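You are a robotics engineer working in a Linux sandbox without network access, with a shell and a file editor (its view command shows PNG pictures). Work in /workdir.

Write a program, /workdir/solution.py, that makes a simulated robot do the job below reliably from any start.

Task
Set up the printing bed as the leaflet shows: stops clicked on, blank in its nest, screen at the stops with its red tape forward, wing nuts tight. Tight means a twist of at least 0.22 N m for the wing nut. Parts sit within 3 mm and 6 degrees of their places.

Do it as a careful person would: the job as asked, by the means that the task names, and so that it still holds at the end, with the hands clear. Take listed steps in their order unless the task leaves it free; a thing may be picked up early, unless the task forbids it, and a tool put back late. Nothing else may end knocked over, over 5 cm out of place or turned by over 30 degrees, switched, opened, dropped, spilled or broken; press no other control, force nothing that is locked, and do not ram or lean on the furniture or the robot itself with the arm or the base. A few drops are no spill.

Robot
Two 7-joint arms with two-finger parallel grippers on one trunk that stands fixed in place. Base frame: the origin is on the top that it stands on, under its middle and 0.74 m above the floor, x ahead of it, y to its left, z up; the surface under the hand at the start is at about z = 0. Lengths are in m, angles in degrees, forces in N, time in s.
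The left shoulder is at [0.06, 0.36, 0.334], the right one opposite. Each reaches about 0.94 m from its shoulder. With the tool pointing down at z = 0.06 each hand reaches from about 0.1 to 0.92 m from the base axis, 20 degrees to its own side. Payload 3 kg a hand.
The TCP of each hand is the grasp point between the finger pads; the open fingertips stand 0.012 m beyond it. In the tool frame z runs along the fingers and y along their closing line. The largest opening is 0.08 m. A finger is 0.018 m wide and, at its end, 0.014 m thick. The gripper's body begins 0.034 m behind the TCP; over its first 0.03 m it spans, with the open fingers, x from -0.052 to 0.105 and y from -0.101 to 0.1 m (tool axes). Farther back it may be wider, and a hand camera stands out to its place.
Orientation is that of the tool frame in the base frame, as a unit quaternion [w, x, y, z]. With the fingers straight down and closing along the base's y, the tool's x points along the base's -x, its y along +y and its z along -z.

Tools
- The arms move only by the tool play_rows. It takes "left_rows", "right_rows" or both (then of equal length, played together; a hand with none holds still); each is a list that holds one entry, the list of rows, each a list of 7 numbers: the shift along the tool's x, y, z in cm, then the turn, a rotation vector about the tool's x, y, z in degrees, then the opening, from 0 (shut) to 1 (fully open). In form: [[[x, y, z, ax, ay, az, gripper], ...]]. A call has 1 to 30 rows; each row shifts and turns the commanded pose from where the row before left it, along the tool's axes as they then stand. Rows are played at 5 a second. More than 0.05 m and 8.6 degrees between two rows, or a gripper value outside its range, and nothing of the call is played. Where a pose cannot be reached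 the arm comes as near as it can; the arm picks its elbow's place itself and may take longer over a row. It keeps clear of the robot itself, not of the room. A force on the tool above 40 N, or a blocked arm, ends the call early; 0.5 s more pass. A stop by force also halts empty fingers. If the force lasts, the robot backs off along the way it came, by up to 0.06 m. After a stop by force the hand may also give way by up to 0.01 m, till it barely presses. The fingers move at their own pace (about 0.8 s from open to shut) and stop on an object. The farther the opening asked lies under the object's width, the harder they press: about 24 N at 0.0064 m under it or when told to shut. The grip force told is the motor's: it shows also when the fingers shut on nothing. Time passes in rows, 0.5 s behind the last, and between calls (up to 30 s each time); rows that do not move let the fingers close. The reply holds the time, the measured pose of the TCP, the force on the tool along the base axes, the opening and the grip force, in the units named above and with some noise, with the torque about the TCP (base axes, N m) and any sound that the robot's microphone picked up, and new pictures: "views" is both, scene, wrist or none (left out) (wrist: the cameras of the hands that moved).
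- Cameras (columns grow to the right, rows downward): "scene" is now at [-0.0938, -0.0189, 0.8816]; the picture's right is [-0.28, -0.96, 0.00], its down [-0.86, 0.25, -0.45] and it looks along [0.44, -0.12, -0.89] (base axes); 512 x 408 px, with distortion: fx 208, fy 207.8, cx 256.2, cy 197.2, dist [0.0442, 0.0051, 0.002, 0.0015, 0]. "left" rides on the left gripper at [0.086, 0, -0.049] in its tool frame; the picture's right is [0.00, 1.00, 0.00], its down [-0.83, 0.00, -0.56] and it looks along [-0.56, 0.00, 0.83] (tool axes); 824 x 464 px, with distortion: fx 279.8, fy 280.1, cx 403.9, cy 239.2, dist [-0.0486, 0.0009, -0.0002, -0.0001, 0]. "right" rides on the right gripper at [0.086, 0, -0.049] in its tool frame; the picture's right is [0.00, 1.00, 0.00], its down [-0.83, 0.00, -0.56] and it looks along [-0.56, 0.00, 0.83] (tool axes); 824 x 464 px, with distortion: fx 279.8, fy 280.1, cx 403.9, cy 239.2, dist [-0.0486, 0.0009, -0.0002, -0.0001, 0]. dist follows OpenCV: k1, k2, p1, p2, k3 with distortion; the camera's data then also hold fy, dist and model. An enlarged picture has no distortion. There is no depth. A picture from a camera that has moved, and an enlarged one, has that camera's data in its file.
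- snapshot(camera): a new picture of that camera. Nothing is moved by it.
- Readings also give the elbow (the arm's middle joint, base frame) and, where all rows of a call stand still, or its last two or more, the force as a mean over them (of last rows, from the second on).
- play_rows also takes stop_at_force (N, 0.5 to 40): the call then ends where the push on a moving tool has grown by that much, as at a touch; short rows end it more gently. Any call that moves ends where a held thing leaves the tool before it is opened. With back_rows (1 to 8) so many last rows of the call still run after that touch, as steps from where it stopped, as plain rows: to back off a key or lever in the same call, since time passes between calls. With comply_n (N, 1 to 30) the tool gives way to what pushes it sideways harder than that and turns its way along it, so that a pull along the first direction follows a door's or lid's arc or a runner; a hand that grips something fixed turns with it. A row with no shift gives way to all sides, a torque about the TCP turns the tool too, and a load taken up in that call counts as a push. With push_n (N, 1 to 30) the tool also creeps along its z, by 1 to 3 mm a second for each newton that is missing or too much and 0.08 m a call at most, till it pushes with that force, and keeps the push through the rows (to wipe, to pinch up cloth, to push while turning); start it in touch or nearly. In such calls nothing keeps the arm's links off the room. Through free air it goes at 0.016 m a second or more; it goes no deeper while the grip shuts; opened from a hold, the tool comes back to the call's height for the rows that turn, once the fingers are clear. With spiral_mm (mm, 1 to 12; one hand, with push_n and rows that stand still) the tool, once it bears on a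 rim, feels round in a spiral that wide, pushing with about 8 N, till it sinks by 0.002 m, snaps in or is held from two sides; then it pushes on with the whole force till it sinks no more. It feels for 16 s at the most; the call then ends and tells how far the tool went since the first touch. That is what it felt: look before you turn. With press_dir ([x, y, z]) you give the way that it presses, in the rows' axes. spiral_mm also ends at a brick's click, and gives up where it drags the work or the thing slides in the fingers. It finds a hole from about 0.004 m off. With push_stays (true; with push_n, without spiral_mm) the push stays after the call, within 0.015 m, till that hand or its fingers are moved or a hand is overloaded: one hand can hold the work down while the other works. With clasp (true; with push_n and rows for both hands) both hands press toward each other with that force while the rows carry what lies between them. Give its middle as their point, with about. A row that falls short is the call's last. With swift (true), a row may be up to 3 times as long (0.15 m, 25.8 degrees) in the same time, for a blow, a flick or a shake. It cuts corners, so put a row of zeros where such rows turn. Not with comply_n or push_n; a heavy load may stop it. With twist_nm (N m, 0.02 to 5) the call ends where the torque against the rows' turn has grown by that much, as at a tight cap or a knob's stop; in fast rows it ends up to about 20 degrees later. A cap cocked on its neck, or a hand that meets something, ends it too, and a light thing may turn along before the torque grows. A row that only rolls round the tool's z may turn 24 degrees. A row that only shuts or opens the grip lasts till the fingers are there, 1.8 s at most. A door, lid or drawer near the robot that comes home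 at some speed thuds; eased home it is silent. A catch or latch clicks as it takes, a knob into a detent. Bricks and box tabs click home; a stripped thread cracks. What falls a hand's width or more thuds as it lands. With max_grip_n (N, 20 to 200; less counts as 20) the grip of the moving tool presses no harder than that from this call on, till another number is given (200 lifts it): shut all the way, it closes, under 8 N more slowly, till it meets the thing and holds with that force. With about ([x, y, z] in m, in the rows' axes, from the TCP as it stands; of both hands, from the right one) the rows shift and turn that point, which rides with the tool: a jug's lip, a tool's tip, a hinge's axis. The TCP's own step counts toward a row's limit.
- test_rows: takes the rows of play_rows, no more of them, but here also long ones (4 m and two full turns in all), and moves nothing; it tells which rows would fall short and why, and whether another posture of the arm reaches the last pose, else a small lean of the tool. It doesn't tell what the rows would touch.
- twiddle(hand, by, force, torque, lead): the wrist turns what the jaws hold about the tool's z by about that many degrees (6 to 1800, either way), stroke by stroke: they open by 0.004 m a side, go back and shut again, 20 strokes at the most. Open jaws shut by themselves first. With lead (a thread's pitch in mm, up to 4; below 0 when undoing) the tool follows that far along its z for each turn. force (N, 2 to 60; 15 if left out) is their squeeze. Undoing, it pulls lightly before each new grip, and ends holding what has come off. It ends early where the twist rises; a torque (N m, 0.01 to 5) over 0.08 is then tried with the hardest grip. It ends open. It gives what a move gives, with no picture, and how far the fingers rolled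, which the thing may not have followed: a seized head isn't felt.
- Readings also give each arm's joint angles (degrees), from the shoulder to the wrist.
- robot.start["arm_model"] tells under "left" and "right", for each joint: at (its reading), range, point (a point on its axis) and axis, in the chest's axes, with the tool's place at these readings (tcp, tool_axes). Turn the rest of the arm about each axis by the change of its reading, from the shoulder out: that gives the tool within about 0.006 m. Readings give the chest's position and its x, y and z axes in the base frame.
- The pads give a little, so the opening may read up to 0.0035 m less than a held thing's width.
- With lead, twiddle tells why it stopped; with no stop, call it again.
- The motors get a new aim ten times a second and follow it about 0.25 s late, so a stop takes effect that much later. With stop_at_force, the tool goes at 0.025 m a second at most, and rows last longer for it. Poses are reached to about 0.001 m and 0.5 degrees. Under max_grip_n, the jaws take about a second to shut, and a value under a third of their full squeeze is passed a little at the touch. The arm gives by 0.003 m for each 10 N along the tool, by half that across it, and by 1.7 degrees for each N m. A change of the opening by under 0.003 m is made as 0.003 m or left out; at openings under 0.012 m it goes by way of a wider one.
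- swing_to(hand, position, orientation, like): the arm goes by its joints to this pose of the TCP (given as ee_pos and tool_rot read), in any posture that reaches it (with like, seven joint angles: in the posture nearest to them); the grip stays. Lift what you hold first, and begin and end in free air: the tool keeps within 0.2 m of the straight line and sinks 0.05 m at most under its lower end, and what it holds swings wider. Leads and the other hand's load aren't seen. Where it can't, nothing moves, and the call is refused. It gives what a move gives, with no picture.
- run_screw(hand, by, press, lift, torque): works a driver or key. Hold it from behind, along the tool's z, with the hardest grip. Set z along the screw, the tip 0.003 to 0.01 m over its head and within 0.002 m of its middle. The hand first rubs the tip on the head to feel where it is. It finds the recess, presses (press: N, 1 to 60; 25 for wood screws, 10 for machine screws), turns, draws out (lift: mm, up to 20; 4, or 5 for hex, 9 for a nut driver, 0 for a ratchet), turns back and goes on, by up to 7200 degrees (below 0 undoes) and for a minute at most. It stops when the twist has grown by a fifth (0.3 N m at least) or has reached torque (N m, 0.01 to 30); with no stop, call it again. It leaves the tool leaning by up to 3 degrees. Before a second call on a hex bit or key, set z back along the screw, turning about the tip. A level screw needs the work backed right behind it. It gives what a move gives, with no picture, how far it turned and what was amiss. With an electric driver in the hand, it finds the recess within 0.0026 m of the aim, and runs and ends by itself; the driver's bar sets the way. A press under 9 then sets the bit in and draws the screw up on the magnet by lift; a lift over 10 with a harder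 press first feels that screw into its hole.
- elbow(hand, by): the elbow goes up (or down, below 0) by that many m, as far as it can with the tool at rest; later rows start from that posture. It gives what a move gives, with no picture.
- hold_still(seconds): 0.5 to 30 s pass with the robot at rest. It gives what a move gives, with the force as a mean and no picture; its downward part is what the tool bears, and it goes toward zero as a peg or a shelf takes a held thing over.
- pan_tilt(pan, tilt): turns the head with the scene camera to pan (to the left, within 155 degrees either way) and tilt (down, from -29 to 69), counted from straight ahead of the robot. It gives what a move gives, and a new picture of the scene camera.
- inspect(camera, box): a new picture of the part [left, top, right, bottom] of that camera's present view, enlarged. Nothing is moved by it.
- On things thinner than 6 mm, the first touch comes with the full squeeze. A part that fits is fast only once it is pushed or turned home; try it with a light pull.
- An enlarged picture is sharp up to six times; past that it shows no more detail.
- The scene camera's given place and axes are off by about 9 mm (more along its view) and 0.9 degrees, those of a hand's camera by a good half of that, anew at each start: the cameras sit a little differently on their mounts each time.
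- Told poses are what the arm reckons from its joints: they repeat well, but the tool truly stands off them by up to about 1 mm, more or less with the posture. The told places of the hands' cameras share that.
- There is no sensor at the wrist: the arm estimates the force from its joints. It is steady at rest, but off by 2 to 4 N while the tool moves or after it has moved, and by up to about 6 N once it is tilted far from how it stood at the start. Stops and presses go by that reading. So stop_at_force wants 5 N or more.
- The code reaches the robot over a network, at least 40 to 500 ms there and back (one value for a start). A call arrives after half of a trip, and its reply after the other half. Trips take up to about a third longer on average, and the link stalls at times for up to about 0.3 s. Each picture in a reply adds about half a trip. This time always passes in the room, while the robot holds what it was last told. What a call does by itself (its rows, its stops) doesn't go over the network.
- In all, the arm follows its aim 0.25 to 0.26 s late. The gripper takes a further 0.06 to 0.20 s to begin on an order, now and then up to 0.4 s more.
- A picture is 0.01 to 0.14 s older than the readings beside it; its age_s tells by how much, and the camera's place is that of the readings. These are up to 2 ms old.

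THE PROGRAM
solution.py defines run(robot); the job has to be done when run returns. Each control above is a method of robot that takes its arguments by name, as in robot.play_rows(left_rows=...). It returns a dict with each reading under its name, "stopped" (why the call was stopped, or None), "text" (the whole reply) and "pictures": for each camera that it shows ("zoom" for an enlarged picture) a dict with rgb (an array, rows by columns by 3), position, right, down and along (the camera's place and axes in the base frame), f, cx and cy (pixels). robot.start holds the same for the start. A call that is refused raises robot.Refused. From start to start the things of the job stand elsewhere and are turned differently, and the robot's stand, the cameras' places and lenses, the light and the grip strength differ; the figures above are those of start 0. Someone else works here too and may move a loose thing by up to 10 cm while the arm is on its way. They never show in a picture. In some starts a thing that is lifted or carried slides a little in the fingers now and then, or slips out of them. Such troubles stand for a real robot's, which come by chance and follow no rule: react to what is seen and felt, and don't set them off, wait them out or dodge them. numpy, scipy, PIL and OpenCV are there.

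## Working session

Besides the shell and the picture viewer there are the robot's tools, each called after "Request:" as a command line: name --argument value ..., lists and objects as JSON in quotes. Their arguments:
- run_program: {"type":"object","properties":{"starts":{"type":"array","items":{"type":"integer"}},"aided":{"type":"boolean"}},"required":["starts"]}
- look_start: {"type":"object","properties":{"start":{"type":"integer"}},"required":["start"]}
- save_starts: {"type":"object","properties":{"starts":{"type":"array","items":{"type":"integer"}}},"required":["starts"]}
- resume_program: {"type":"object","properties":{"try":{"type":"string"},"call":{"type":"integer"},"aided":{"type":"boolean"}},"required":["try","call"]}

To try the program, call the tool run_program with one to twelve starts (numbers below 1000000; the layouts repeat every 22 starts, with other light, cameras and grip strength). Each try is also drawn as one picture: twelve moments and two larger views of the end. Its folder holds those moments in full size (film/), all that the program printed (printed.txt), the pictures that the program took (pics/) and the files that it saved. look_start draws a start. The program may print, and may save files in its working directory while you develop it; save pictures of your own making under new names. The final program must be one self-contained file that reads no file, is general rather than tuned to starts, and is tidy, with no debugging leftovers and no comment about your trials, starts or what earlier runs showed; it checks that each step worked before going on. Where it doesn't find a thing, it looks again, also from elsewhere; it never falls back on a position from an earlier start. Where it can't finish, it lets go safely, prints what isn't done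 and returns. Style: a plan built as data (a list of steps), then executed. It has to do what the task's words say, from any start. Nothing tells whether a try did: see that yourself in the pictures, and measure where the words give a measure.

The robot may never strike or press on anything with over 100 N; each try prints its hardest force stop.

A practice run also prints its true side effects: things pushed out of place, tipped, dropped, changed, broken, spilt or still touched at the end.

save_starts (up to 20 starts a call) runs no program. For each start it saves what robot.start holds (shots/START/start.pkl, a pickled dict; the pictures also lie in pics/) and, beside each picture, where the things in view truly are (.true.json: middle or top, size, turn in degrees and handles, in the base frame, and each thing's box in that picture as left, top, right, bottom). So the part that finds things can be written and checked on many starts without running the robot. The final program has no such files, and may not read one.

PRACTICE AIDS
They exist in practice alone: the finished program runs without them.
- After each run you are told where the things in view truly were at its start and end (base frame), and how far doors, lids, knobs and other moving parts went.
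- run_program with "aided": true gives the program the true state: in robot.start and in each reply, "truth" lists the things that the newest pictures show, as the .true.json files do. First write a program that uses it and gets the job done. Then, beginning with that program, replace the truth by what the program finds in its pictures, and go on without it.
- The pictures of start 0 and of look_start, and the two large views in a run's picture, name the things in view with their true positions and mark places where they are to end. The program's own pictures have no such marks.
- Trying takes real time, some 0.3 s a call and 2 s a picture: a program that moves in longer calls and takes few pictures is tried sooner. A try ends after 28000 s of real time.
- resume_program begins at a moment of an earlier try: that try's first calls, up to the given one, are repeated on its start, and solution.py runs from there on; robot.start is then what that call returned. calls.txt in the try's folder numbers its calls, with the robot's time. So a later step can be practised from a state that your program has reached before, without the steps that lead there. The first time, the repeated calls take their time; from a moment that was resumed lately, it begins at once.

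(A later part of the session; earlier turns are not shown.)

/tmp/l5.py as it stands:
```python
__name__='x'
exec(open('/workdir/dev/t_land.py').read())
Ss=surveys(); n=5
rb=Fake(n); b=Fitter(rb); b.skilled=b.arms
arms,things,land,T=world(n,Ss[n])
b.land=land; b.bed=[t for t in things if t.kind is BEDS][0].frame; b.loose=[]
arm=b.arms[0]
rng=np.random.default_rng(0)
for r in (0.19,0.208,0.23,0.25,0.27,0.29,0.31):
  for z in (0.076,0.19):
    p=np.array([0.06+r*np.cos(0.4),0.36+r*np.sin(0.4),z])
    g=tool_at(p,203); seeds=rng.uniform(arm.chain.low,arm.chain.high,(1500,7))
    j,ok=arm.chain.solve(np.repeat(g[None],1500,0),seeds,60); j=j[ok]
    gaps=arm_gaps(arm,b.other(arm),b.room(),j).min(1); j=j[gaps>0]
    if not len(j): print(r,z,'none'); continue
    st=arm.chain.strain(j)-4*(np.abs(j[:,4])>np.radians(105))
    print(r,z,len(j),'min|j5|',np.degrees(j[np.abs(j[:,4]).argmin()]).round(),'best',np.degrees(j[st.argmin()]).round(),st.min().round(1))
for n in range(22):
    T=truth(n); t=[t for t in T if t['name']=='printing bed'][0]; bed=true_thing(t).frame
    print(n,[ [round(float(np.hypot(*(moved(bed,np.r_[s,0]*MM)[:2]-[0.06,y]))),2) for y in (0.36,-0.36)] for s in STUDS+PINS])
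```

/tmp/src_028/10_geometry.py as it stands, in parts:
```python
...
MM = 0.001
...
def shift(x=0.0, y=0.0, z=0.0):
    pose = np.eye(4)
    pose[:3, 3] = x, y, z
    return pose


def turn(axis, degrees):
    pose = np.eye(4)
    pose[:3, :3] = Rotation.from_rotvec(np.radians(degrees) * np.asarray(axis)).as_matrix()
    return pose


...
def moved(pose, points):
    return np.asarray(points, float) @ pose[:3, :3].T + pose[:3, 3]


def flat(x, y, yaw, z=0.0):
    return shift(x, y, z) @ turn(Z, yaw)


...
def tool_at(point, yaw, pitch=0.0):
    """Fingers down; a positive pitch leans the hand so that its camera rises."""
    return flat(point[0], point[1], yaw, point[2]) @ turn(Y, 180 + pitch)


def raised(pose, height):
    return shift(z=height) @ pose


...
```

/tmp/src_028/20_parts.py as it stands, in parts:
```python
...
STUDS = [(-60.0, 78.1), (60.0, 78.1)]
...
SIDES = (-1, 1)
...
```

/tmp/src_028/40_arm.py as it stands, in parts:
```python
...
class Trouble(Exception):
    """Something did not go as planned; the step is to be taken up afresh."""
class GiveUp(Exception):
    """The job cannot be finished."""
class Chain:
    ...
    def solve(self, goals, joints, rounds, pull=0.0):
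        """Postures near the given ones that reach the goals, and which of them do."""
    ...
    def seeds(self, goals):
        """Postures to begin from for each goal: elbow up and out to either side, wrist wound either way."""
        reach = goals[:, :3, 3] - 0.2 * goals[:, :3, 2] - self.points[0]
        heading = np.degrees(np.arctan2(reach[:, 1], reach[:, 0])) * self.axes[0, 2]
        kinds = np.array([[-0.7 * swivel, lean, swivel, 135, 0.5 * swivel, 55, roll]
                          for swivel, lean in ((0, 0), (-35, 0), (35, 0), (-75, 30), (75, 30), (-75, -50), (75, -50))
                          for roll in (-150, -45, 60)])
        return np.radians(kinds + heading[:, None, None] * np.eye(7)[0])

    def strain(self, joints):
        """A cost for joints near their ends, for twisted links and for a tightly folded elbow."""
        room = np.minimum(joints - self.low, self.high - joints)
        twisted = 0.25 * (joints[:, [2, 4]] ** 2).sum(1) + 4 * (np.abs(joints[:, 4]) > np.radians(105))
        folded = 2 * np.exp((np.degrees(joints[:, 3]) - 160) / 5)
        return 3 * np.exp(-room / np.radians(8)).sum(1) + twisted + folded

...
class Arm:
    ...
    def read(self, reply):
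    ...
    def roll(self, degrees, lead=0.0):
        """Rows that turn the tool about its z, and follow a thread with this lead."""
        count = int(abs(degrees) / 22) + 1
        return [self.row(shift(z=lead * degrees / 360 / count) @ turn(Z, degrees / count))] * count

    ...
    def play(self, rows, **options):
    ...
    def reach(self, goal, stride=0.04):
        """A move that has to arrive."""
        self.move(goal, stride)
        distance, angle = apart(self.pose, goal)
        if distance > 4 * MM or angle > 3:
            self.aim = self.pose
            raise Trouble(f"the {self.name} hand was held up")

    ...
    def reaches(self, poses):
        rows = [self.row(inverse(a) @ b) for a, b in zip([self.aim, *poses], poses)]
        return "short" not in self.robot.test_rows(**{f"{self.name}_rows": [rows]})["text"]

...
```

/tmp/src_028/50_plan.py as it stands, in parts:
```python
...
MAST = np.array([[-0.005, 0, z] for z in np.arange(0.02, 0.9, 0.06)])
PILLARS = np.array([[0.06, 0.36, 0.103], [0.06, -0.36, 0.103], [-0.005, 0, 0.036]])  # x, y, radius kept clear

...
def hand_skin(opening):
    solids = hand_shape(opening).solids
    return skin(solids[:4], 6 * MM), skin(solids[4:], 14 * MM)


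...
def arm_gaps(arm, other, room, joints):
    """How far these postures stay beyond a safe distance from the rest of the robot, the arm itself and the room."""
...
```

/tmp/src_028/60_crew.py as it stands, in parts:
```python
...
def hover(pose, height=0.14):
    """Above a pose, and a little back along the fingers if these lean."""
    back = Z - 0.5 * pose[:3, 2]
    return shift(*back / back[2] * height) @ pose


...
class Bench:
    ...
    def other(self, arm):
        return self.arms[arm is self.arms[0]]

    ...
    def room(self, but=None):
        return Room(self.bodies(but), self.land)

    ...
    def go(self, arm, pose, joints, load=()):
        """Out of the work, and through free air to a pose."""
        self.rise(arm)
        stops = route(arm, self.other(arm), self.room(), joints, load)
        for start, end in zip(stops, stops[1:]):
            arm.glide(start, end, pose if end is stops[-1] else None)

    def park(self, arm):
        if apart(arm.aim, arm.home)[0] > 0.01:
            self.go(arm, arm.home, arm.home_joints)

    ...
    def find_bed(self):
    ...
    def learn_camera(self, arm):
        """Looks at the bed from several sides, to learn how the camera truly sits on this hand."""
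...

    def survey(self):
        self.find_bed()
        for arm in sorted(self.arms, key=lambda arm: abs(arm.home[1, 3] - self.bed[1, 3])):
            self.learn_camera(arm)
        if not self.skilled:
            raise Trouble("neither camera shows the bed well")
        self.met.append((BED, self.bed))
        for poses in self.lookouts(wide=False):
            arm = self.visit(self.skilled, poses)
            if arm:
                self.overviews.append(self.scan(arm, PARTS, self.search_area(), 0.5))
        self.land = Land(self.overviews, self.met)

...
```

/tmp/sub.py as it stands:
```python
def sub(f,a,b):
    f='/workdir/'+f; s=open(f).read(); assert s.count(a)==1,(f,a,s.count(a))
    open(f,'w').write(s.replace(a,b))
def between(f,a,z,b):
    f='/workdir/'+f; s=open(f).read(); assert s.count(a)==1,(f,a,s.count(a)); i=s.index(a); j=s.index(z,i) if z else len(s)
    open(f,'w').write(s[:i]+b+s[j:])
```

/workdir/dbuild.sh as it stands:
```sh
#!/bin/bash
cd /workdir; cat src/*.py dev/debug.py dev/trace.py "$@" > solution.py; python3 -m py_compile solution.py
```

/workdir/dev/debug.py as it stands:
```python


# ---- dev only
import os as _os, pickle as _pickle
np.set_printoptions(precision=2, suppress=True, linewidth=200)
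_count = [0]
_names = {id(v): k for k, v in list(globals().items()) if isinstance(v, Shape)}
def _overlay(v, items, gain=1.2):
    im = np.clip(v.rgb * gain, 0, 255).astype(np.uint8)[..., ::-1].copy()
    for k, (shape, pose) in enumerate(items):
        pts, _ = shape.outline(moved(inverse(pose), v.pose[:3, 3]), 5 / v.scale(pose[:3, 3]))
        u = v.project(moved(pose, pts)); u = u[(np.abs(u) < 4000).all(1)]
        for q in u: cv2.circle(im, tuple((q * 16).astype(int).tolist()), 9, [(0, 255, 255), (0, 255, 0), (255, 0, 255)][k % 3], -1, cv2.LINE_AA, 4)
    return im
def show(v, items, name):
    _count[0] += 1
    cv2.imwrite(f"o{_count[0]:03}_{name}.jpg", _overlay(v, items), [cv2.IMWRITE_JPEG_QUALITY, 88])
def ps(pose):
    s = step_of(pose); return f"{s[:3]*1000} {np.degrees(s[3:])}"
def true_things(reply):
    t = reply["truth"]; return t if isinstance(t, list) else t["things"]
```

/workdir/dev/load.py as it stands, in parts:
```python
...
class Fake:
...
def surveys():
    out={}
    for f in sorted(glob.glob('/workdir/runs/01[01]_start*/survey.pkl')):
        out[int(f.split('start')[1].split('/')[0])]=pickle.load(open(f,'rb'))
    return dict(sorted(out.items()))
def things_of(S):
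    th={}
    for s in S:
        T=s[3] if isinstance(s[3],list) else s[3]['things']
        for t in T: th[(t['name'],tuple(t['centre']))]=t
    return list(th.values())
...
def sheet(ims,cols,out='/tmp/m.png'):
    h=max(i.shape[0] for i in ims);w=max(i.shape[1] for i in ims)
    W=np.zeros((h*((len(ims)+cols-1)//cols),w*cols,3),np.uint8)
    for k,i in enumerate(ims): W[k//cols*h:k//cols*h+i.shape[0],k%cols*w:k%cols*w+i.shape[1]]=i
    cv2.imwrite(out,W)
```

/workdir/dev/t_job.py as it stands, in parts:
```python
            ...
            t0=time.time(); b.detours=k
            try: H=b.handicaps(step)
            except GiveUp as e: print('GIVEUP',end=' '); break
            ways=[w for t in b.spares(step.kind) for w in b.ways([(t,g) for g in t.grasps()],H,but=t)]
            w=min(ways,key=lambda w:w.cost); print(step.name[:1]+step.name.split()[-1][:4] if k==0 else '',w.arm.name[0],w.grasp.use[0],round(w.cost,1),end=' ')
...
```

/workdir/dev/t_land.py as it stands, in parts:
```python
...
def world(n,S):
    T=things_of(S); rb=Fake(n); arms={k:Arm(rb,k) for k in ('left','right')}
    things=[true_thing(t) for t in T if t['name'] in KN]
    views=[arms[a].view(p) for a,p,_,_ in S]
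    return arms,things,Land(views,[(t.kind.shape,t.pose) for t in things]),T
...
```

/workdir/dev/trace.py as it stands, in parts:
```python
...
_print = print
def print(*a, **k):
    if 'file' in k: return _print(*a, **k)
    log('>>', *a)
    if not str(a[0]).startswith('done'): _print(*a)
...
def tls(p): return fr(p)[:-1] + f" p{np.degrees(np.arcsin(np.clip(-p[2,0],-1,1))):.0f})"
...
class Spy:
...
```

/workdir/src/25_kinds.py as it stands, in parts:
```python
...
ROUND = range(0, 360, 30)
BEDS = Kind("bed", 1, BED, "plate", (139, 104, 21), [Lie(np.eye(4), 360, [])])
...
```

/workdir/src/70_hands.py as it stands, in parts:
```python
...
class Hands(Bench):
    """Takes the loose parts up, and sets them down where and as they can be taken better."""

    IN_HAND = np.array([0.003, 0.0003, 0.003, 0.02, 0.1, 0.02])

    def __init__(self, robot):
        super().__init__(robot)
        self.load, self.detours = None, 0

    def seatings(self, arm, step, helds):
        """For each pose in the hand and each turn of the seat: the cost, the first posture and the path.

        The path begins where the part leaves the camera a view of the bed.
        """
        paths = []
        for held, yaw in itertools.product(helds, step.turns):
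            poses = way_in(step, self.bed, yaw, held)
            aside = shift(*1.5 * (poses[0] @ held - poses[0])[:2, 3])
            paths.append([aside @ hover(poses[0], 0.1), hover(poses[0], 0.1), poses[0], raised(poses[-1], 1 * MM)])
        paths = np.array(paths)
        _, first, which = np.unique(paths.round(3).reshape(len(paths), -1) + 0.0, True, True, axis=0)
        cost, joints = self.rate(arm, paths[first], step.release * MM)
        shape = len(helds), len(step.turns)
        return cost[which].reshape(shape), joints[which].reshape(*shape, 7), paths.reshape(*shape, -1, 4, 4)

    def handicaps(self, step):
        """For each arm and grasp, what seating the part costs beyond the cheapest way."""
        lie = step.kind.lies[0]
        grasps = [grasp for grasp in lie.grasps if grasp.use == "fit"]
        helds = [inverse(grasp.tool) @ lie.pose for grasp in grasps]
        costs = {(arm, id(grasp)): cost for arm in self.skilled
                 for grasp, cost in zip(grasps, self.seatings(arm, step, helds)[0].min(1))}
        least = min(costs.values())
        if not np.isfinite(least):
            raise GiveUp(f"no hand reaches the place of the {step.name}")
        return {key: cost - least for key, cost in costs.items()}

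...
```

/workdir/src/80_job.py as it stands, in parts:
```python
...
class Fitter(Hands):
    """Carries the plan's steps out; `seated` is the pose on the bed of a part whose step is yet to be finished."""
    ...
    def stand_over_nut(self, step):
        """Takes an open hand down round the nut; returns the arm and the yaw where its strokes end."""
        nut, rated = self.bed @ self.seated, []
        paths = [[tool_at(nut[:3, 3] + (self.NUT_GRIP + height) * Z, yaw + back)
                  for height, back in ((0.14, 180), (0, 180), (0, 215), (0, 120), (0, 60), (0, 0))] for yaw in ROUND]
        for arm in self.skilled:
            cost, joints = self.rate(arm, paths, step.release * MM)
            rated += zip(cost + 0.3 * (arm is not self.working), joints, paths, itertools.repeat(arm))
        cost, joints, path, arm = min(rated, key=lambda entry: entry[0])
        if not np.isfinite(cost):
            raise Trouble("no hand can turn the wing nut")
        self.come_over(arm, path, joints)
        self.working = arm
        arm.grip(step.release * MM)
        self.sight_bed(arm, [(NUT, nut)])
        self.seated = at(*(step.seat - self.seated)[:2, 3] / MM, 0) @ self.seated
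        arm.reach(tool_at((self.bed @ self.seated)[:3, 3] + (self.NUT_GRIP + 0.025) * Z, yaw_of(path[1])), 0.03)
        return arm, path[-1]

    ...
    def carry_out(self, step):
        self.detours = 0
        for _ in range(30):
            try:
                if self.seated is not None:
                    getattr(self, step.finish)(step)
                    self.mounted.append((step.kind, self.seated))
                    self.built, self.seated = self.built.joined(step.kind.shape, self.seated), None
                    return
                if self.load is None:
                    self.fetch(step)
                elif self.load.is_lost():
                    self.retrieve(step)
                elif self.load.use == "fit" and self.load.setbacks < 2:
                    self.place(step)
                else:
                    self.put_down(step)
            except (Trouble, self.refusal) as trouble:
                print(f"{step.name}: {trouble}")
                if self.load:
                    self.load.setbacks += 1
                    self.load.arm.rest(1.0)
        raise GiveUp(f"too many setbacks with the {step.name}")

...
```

```bash
cd /workdir; sed -i 's/^    gaps=arm_gaps/    if not len(j): print(r,z,"no ik"); continue\n    gaps=arm_gaps/' /tmp/l5.py; python3 /tmp/l5.py
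```

```text
0.19 0.076 128 min|j5| [ 89. -15. -92. 171. 119. -17.  79.] best [-63.   7.  50. 164. 154. -13.  35.] 8.1
0.19 0.19 no ik
0.208 0.076 192 min|j5| [ 87. -29. -94. 171. 102. -29.  92.] best [  16.   10.  -50.  161. -150.  -15.  -40.] 5.8
0.208 0.19 no ik
0.23 0.076 155 min|j5| [-137.  -29.   99.  166. -106.  -30.  -86.] best [  16.   13.  -50.  158. -145.  -17.  -44.] 4.2
0.23 0.19 no ik
0.25 0.076 177 min|j5| [-141.  -29.  104.  161. -110.  -30.  -80.] best [  17.   16.  -51.  155. -141.  -19.  -47.] 3.4
0.25 0.19 no ik
0.27 0.076 324 min|j5| [  47.  -26.  -93.  171.  -76.   27. -130.] best [  15.   18.  -49.  151. -140.  -21.  -47.] 3.0
0.27 0.19 207 min|j5| [  33.  -78.  -70.  171.  -69.   82. -133.] best [  37.  -92.  -74.  170.  -75.   95. -129.] 19.5
0.29 0.076 456 min|j5| [  54.  -11.  -92.  171.  -51.   14. -145.] best [  14.   21.  -47.  148. -139.  -23.  -46.] 3.0
0.29 0.19 286 min|j5| [  18.  -46.  -52.  171.  -46.   51. -148.] best [  41.  -87.  -75.  167.  -75.   91. -129.] 10.9
0.31 0.076 505 min|j5| [  67.    2.  -85.  171.   15.    9. -190.] best [-59.  23.  45. 144. 140. -25.  44.] 3.1
0.31 0.19 539 min|j5| [ -23.  -28.    0.  171.    0.   38. -180.] best [  44.  -83.  -76.  164.  -74.   87. -129.] 6.3
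0 [[0.56, 0.46], [0.66, 0.4], [0.48, 0.44], [0.48, 0.36], [0.59, 0.27]]
1 [[0.56, 0.46], [0.66, 0.4], [0.48, 0.44], [0.48, 0.36], [0.59, 0.27]]
2 [[0.44, 0.39], [0.49, 0.48], [0.5, 0.3], [0.58, 0.29], [0.62, 0.4]]
3 [[0.56, 0.46], [0.66, 0.4], [0.48, 0.44], [0.48, 0.36], [0.59, 0.27]]
4 [[0.58, 0.3], [0.47, 0.39], [0.65, 0.34], [0.66, 0.42], [0.57, 0.49]]
5 [[0.31, 0.83], [0.21, 0.83], [0.39, 0.92], [0.4, 0.98], [0.32, 0.98]]
6 [[0.52, 0.41], [0.6, 0.51], [0.57, 0.33], [0.65, 0.32], [0.72, 0.43]]
7 [[0.62, 0.49], [0.73, 0.47], [0.55, 0.43], [0.57, 0.35], [0.68, 0.32]]
8 [[0.62, 0.37], [0.59, 0.26], [0.57, 0.44], [0.48, 0.45], [0.44, 0.36]]
9 [[0.7, 0.42], [0.63, 0.31], [0.68, 0.49], [0.6, 0.5], [0.51, 0.42]]
10 [[0.6, 0.47], [0.54, 0.37], [0.56, 0.55], [0.48, 0.56], [0.41, 0.47]]
11 [[0.41, 0.39], [0.46, 0.47], [0.48, 0.3], [0.56, 0.28], [0.6, 0.38]]
12 [[0.47, 0.39], [0.55, 0.47], [0.52, 0.3], [0.61, 0.29], [0.67, 0.39]]
13 [[0.54, 0.45], [0.5, 0.36], [0.5, 0.53], [0.42, 0.55], [0.35, 0.47]]
14 [[0.49, 0.46], [0.59, 0.38], [0.41, 0.45], [0.41, 0.38], [0.52, 0.27]]
15 [[0.65, 0.33], [0.62, 0.22], [0.6, 0.4], [0.51, 0.41], [0.47, 0.33]]
16 [[0.55, 0.44], [0.5, 0.34], [0.51, 0.52], [0.42, 0.53], [0.36, 0.46]]
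17 [[0.45, 0.38], [0.49, 0.48], [0.52, 0.3], [0.6, 0.3], [0.63, 0.42]]
18 [[0.57, 0.52], [0.65, 0.45], [0.48, 0.5], [0.46, 0.42], [0.57, 0.33]]
19 [[0.52, 0.33], [0.58, 0.42], [0.58, 0.25], [0.66, 0.24], [0.71, 0.35]]
20 [[0.69, 0.4], [0.61, 0.31], [0.67, 0.48], [0.59, 0.5], [0.49, 0.43]]
21 [[0.43, 0.49], [0.53, 0.55], [0.45, 0.4], [0.54, 0.36], [0.62, 0.44]]
```

```bash
cd /workdir; python3 - <<'EOF'
__name__='x'
exec(open('/workdir/dev/t_land.py').read())
S=surveys()[5]
for t in things_of(S): print(t['name'],np.round(t['centre'],3),t.get('size'),round(t['yaw']))
ims=[np.asarray(p['rgb'])[...,::-1] for a,p,_,_ in S]
sheet(ims,2)
EOF
```

```text
printing bed [0.325 0.493 0.037] [0.28, 0.21, 0.074] 166
sign blank [0.303 0.774 0.015] [0.12, 0.055, 0.005] -101
printing screen [0.444 0.101 0.01 ] [0.19, 0.13, 0.02] -106
clamp strap [0.42  0.775 0.005] [0.024, 0.06, 0.01] 80
clamp strap [0.52  0.742 0.005] [0.024, 0.06, 0.01] 53
register stop [0.439 0.663 0.01 ] [0.018, 0.018, 0.02] -50
register stop [0.418 0.706 0.01 ] [0.018, 0.018, 0.02] -108
register stop [0.339 0.868 0.01 ] [0.018, 0.018, 0.02] 111
wing nut [0.28  0.323 0.008] [0.036, 0.015, 0.021] 92
wing nut [0.316 0.212 0.008] [0.036, 0.015, 0.021] 132
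printing leaflet [0.679 0.47  0.133] [0.42, 0.193, 0.265] -90
```

View /tmp/m.png

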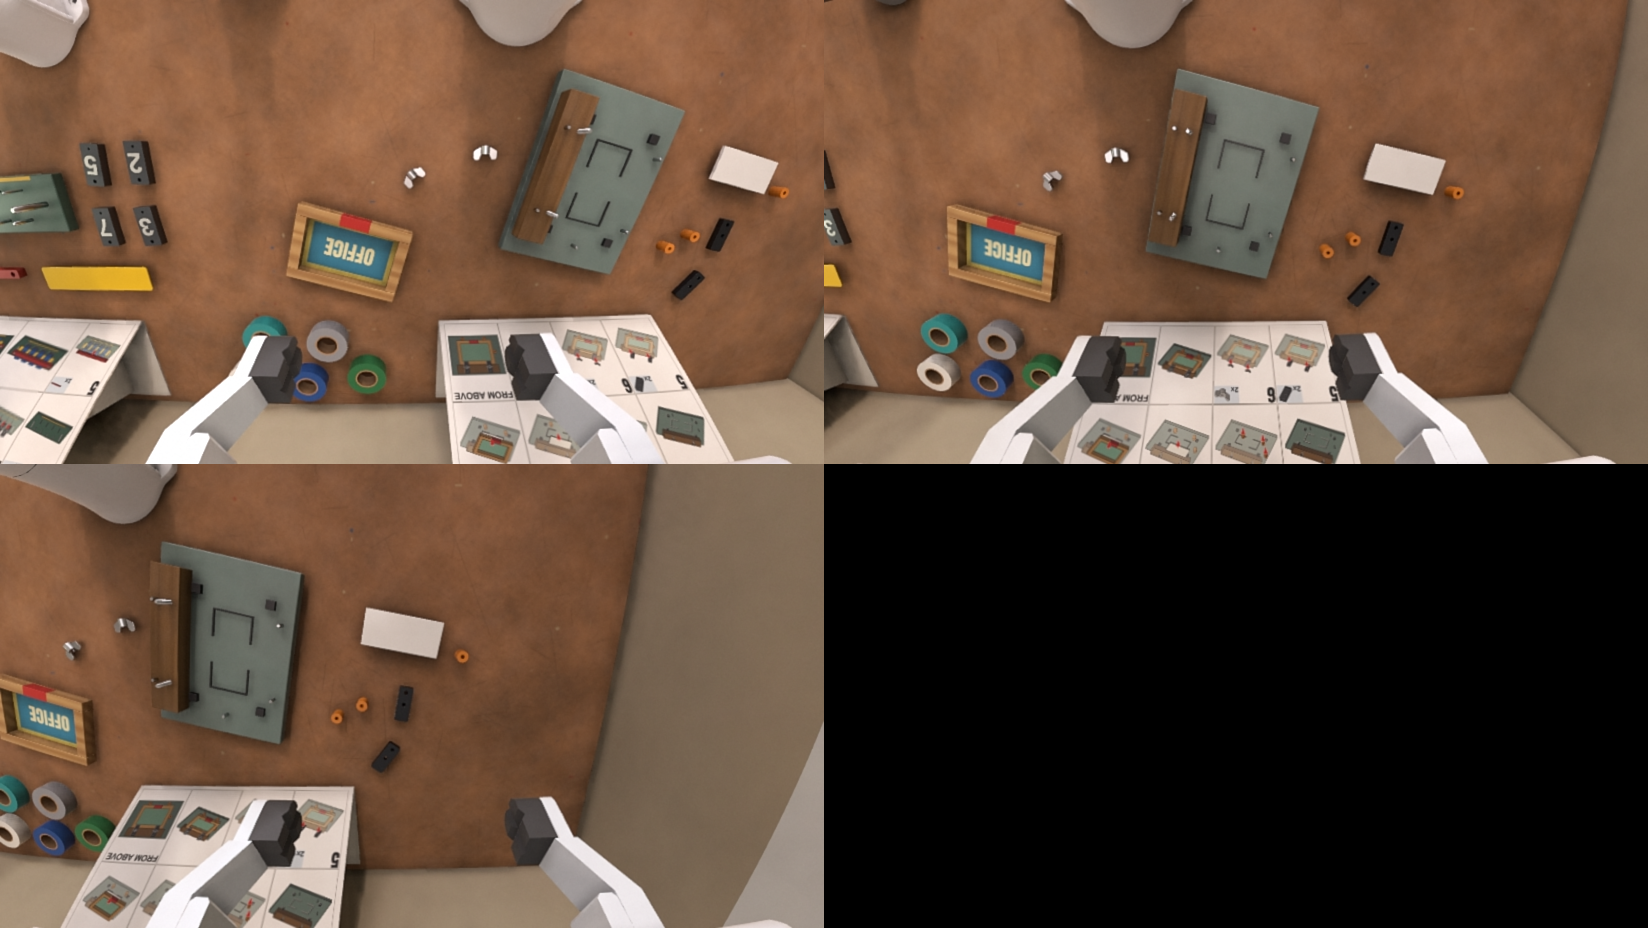

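```bash
cd /workdir; cat > /tmp/l5b.py <<'EOF'
__name__='x'
exec(open('/workdir/dev/t_land.py').read())
Ss=surveys(); n=5
rb=Fake(n); b=Fitter(rb); b.skilled=b.arms
arms,things,land,T=world(n,Ss[n])
b.land=land; b.bed=[t for t in things if t.kind is BEDS][0].frame; b.loose=[]
arm=b.arms[0]
rng=np.random.default_rng(0)
p=moved(b.bed,np.r_[STUDS[1],0]*MM)
for z in (0.076,0.1,0.12,0.13,0.14,0.15,0.16):
    g=tool_at(p+z*Z,203); seeds=rng.uniform(arm.chain.low,arm.chain.high,(1500,7))
    j,ok=arm.chain.solve(np.repeat(g[None],1500,0),seeds,60); j=j[ok]
    if not len(j): print(z,"no ik"); continue
    gaps=arm_gaps(arm,b.other(arm),b.room(),j).min(1); j=j[gaps>0]
    st=arm.chain.strain(j)-4*(np.abs(j[:,4])>np.radians(105))
    print(z,len(j),'min|j5|',np.degrees(j[np.abs(j[:,4]).argmin()]).round(),'best',np.degrees(j[st.argmin()]).round(),st.min().round(1))
for yaw in range(60,360,15):
    g=tool_at(p+0.076*Z,yaw); pts=moved(g,hand_skin(0.048)[1]); print(yaw,round(np.linalg.norm(pts[:,:2]-[0.06,0.36],axis=1).min()*1000,1),end='; ')
EOF
python3 /tmp/l5b.py
cat > dev/x11.py <<'EOF'


def run(robot):
    robot = Spy(robot)
    b = Fitter(robot); arm = b.arms[0]
    t = [t for t in true_things(robot.start) if t['name'] == 'printing bed'][0]
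    b.bed = flat(*t['centre'][:2], t['yaw']) @ shift(y=-0.012)
    p = moved(b.bed, np.r_[STUDS[1], 0] * MM)
    for a in b.arms: b.park(a)
    J = lambda: np.degrees(arm.joints).round().astype(int)
    for seed in ([16, 10, -50, 161, -150, -15, -40], [-63, 7, 50, 164, 154, -13, 35]):
        g = tool_at(p + 0.125 * Z, 203)
        j, ok = arm.chain.solve(g[None], np.radians([seed]), 30)
        _print('plan', ok, np.degrees(j[0]).round())
        try:
            b.go(arm, g, j[0]); _print('there', tls(arm.pose), J())
            for back in (-130, -100, -60, 60, 100, 130):
                low = tool_at(p + 0.076 * Z, 203)
                _print('test', back, arm.reaches([low, low @ turn(Z, back)]))
            arm.reach(tool_at(p + 0.095 * Z, 203)); _print('down', tls(arm.pose), J())
            for d in (60, 60, -120, -60, -60, 120, 90, -180, 180, -180, 90):
                r = arm.play(arm.roll(d)); _print('roll', d, tls(arm.pose), J(), arm.force, arm.twist, r['stopped'])
            b.park(arm); _print('home', J())
        except Trouble as e: _print('trouble', e)
EOF
./dbuild.sh dev/x11.py
```

```text
0.076 175 min|j5| [  46.   29.  -86.  171. -102.  -30.  -93.] best [-59.   9.  45. 161. 153. -14.  35.] 5.8
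0.1 119 min|j5| [-124.  -27.   84.  168. -117.  -30.  -77.] best [  48.    9.  -81.  161. -153.  -20.  -36.] 6.7
0.12 134 min|j5| [-115.  -23.   76.  166. -130.  -30.  -63.] best [-110.  -12.   75.  162. -150.  -24.  -39.] 7.1
0.13 74 min|j5| [ 62. -21. -71. 164. 137. -30.  54.] best [-102.  -14.   68.  162. -151.  -26.  -38.] 7.4
0.14 60 min|j5| [  79.   18. -115.  162. -145.  -30.  -45.] best [ 48. -14. -62. 161. 153. -28.  35.] 7.7
0.15 48 min|j5| [ 41. -15. -55. 161. 155. -30.  32.] best [ 41. -15. -55. 161. 155. -30.  32.] 8.0
0.16 no ik
60 120.6; 75 117.6; 90 103.0; 105 101.9; 120 103.0; 135 101.9; 150 114.8; 165 137.2; 180 151.8; 195 154.1; 210 154.9; 225 151.8; 240 141.0; 255 117.6; 270 103.0; 285 101.9; 300 103.0; 315 101.9; 330 114.8; 345 124.3; 
```

Request:
run_program --starts '[5]' --aided true

```text
start 5: the program ran to its end; ended at 79 s after 48 calls; force stops 0; side effects: none; picture: runs/029_start5/film.png
truly, at the start (base frame, m): printing bed middle [0.325, 0.493, 0.037], turned 166.0 degrees; sign blank middle [0.303, 0.774, 0.015], turned -101.0 degrees; printing screen middle [0.444, 0.101, 0.01], turned -106.0 degrees; clamp strap middle [0.42, 0.775, 0.005], turned 80.0 degrees; clamp strap middle [0.52, 0.742, 0.005], turned 53.0 degrees; register stop middle [0.439, 0.663, 0.01], turned -50.0 degrees; register stop middle [0.418, 0.706, 0.01], turned -108.0 degrees; register stop middle [0.339, 0.868, 0.01], turned 111.0 degrees; wing nut middle [0.28, 0.323, 0.008], turned 92.0 degrees; wing nut middle [0.316, 0.212, 0.008], turned 132.0 degrees; reflective tape roll middle [0.62, 0.05, 0.013], turned 180.0 degrees; reflective tape roll middle [0.7, 0.12, 0.013], turned 180.0 degrees; reflective tape roll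 middle [0.61, -0.07, 0.013], turned 180.0 degrees; printing leaflet middle [0.679, 0.47, 0.133], turned -90.0 degrees; reflective tape roll middle [0.72, 0.0, 0.013], turned 180.0 degrees; reflective tape roll middle [0.71, -0.12, 0.013], turned 180.0 degrees
truly, at the end (base frame, m): printing bed middle [0.325, 0.493, 0.037], turned 166.0 degrees; sign blank middle [0.303, 0.774, 0.015], turned -101.0 degrees; printing screen middle [0.444, 0.101, 0.01], turned -106.0 degrees; clamp strap middle [0.42, 0.775, 0.005], turned 80.0 degrees; clamp strap middle [0.52, 0.742, 0.005], turned 53.0 degrees; register stop middle [0.439, 0.663, 0.01], turned -50.0 degrees; register stop middle [0.418, 0.706, 0.01], turned -108.0 degrees; register stop middle [0.339, 0.868, 0.01], turned 111.0 degrees; wing nut middle [0.28, 0.323, 0.008], turned 92.0 degrees; wing nut middle [0.316, 0.212, 0.008], turned 132.0 degrees
.7,95.1 y142.6 p-0) [  32    6  -63  160 -160  -18  -87] [0.7 0.6 0.5] 0.02 None
roll 60 (250.9,443.3,95.1 y82.9 p-0) [  24    6  -53  159 -165  -18 -141] [1.1 0.9 0. ] 0.11 None
roll -120 (250.7,443.4,94.6 y-156.5 p0) [  51   18  -91  166 -128  -23  -66] [-1.1  0.3  0.4] 0.08 None
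roll -60 (250.8,443.6,95.5 y-96.3 p-0) [  53   18  -93  166 -127  -23   -7] [0.4 0.8 0.5] -0.08 None
roll -60 (250.6,443.8,94.6 y-36.7 p0) [  52   18  -91  166 -128  -23   54] [-0.6  0.8  0.7] 0.07 None
roll 120 (250.4,443.1,95.4 y-157.4 p-0) [  36    7  -68  160 -158  -18  -30] [0.8 0.2 1.3] 0.05 None
roll 90 (250.7,442.8,95.4 y112.6 p-0) [  25    6  -54  160 -165  -18 -111] [-0.4  1.2  1.8] 0.21 None
roll -180 (250.7,443.5,94.8 y-66.6 p0) [  52   18  -92  166 -128  -23   24] [ 0.   0.2 -0.2] 0.11 None
roll 180 (251.1,443.5,95.4 y112.6 p-0) [  25    6  -54  160 -165  -18 -111] [-0.8  0.9  0.9] 0.12 None
roll -180 (250.6,443.5,94.9 y-66.7 p0) [  52   18  -92  166 -127  -23   23] [-0.1  0.8  0.5] -0.01 None
roll 90 (250.4,443.4,95.1 y-157.6 p0) [  36    8  -68  160 -156  -18  -33] [-1.3  1.1  0.2] 0.08 None
home [ -2 -23   2 100   0 123  -1]
plan [False] [-60.  -2.  36. 157. 161. -24.  -2.]
there (251.1,443.2,125.2 y-157.0 p-0) [-118   16  107  163  144  -27   46]
test -130 False
test -100 True
test -60 True
test 60 True
test 100 True
test 130 True
down (250.7,443.2,94.5 y-157.0 p0) [-96  14  86 164 138 -21  53]
roll 60 (250.8,443.0,94.6 y142.7 p-0) [-99  18  91 166 128 -23   4] [ 1.1  0.3 -0.3] 0.07 None
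roll 60 (250.7,442.8,94.8 y82.8 p-0) [-100   18   92  166  128  -23  -55] [1.  1.8 1.6] 0.17 None
roll -120 (250.2,443.0,94.6 y-156.8 p-0) [-77   6  60 160 162 -18  23] [0.2 0.6 2. ] 0.1 None
roll -60 (250.5,442.8,94.5 y-96.3 p0) [-71   6  53 160 165 -18  80] [0.8 0.7 1. ] -0.02 None
roll -60 (250.7,445.4,94.7 y-58.4 p-0) [-71   5  53 160 165 -17 117] [0.1 2.1 0. ] 0.06 None
roll 120 (251.0,445.1,95.1 y-179.1 p0) [-98  15  88 164 135 -21  35] [-0.5  0.9  1. ] 0.18 None
roll 90 (251.1,445.4,94.7 y91.1 p0) [-99  18  92 166 126 -23 -45] [-0.7  0.1  0.8] 0.05 None
roll -180 (250.8,445.6,95.1 y-88.4 p-0) [-73   5  54 160 165 -17  87] [-0.4  0.6  0.8] 0.12 None
roll 180 (251.2,445.1,94.9 y90.6 p0) [-100   18   92  166  127  -23  -47] [ 0.4  0.3 -0.8] 0.09 None
roll -180 (250.4,445.5,95.0 y-88.3 p-0) [-71   6  52 160 165 -18  87] [-0.4  1.4  0.2] 0.11 None
roll 90 (251.2,445.8,95.1 y-179.1 p-0) [-93  11  81 162 145 -20  22] [-0.2  1.3  1.1] 0.12 None
home [ -3 -23   2 100   1 123  -1]
```

```bash
cd /workdir; cat > /tmp/e2.py <<'EOF'
exec(open('/tmp/sub.py').read())
f='src/40_arm.py'
between(f,'''        """Postures to begin from for each goal''','''        return np.radians(kinds''','''        """Postures to begin from for each goal: elbow up or out to either side, wrist wound either way or flipped."""
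        reach = goals[:, :3, 3] - 0.2 * goals[:, :3, 2] - self.points[0]
        heading = np.degrees(np.arctan2(reach[:, 1], reach[:, 0])) * self.axes[0, 2]
        arms = [[-0.7 * swivel, lean, swivel, 135, 0.5 * swivel, 55]
                for swivel, lean in ((0, 0), (-35, 0), (35, 0), (-75, 30), (75, 30), (-75, -50), (75, -50))]
        arms += [[-40 * side, 0, 65 * side, 160, 150 * side, -20] for side in SIDES]
        kinds = np.array([[*joints, roll] for joints in arms for roll in (-150, -45, 60)])
''')
f='src/50_plan.py'
sub(f,'[[0.06, 0.36, 0.103], [0.06, -0.36, 0.103]','[[0.06, 0.36, 0.101], [0.06, -0.36, 0.101]')
f='src/70_hands.py'
sub(f,'''    IN_HAND = np.array([0.003, 0.0003, 0.003, 0.02, 0.1, 0.02])
''','''    IN_HAND = np.array([0.003, 0.0003, 0.003, 0.02, 0.1, 0.02])
    HIGH, LOW = 0.1, 0.035
''')
sub(f,'''        self.load, self.detours = None, 0

''','''        self.load, self.detours, self.headroom = None, 0, self.HIGH

    def stoop(self, step):
        """Where no hand can come over a seat from high above, the hands are to come in low."""
        if self.headroom == self.LOW:
            raise GiveUp(f"no hand reaches the place of the {step.name}")
        self.headroom = self.LOW
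        raise Trouble("the place cannot be reached from high above")

''')
sub(f,'''            paths.append([aside @ hover(poses[0], 0.1), hover(poses[0], 0.1), poses[0], raised(poses[-1], 1 * MM)])
''','''            above = hover(poses[0], self.headroom)
            paths.append([aside @ above, above, poses[0], raised(poses[-1], 1 * MM)])
''')
sub(f,'''            raise GiveUp(f"no hand reaches the place of the {step.name}")
        return {key''','''            self.stoop(step)
        return {key''')
f='src/80_job.py'
sub(f,'''        paths = [[tool_at(nut[:3, 3] + (self.NUT_GRIP + height) * Z, yaw + back)
                  for height, back in ((0.14, 180), (0, 180), (0, 215), (0, 120), (0, 60), (0, 0))] for yaw in ROUND]
''','''        stations = (1.4 * self.headroom, 180), (0, 180), (0, 215), (0, 120), (0, 60), (0, 0)
        paths = [[tool_at(nut[:3, 3] + (self.NUT_GRIP + height) * Z, yaw + back) for height, back in stations]
                 for yaw in ROUND]
''')
sub(f,'''            raise Trouble("no hand can turn the wing nut")
''','''            self.stoop(step)
''')
sub(f,'''        self.detours = 0
        for _ in range(30):''','''        self.detours, self.headroom = 0, self.HIGH
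        for _ in range(30):''')
f='src/60_crew.py'
sub(f,'''    def survey(self):
        self.find_bed()
        for arm in sorted(self.arms, key=lambda arm: abs(arm.home[1, 3] - self.bed[1, 3])):
            self.learn_camera(arm)
        if not self.skilled:
            raise Trouble("neither camera shows the bed well")
''','''    def survey(self):
        for _ in range(3):
            if not self.skilled:
                self.find_bed()
                for arm in sorted(self.arms, key=lambda arm: abs(arm.home[1, 3] - self.bed[1, 3])):
                    self.learn_camera(arm)
        if not self.skilled:
            raise GiveUp("neither camera shows the bed well")
''')
f='dev/t_job.py'
sub(f,'''            try: H=b.handicaps(step)
            except GiveUp as e: print('GIVEUP',end=' '); break
''','''            b.headroom=b.HIGH
            try: H=b.handicaps(step)
            except Trouble:
                print('LOW',end=' ')
                try: H=b.handicaps(step)
                except GiveUp as e: print('GIVEUP',end=' '); break
''')
EOF
python3 /tmp/e2.py; nproc; (python3 dev/t_job.py 5 > /tmp/j5.txt 2>&1 & python3 dev/t_job.py 2 15 > /tmp/j2.txt 2>&1 & python3 dev/t_job.py 6 19 > /tmp/j6.txt 2>&1 & wait); cat /tmp/j5.txt /tmp/j2.txt /tmp/j6.txt
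```

```text
2

 5: sstop l f 1.5 | fstop l f 1.3 | sstop l f 1.6 | bblan l f 2.8 | sscre l f 2.9 | fstra l f 4.2 | sstra l f 3.4 | fnut r r 5.0 put 1.3 l f 0.7 | LOW snut r s 10.2 put 1.1LOW  l r 4.8 put 1.2LOW  l f 0.8 | 
 2: sstop l f 0.5 | fstop l f 1.7 | sstop r f 1.6 | bblan r f 2.3 | sscre r f 2.9 | fstra l f 1.7 | sstra l f 4.7 | fnut l r 5.5 put 1.9 l f 1.2 | snut l s 22.9 put 1.9 l r 4.9 put 1.3 r f 0.7 | 
 15: sstop l f 0.5 | fstop l f 0.7 | sstop l f 1.7 | bblan l f 3.8 | sscre r f 3.5 | fstra l f 1.2 | sstra l f 1.6 | fnut l s 9.9 put 1.7 r r 4.8 put 1.3 l f 3.0 | snut l s 10.6 put 1.1 l r 4.8 put 1.3 l f 1.3 | 
 6: sstop l f 0.7 | fstop l f 1.5 | sstop r f 0.6 | bblan r f 1.0 | sscre r f 1.9 | fstra l f 1.2 | sstra r f 1.5 | fnut l r 5.7 put 2.0 l f 0.7 | snut r s 22.9 put 1.9 r r 4.8 put 1.4 l f 0.9 | 
 19: sstop l f 1.3 | fstop l f 1.5 | sstop l f 1.7 | bblan r f 4.6 | sscre r s 7.5 put 0.7 l f 2.4 | fstra l f 1.2 | sstra l f 3.4 | fnut l s 9.3 put 1.1 r r 4.9 put 1.2 l f 0.9 | snut r s 11.8 put 2.2 l r 5.8 put 1.3 l f 0.7 | 
```

```bash
cd /workdir; ./dbuild.sh
```

```text
(no output)
```

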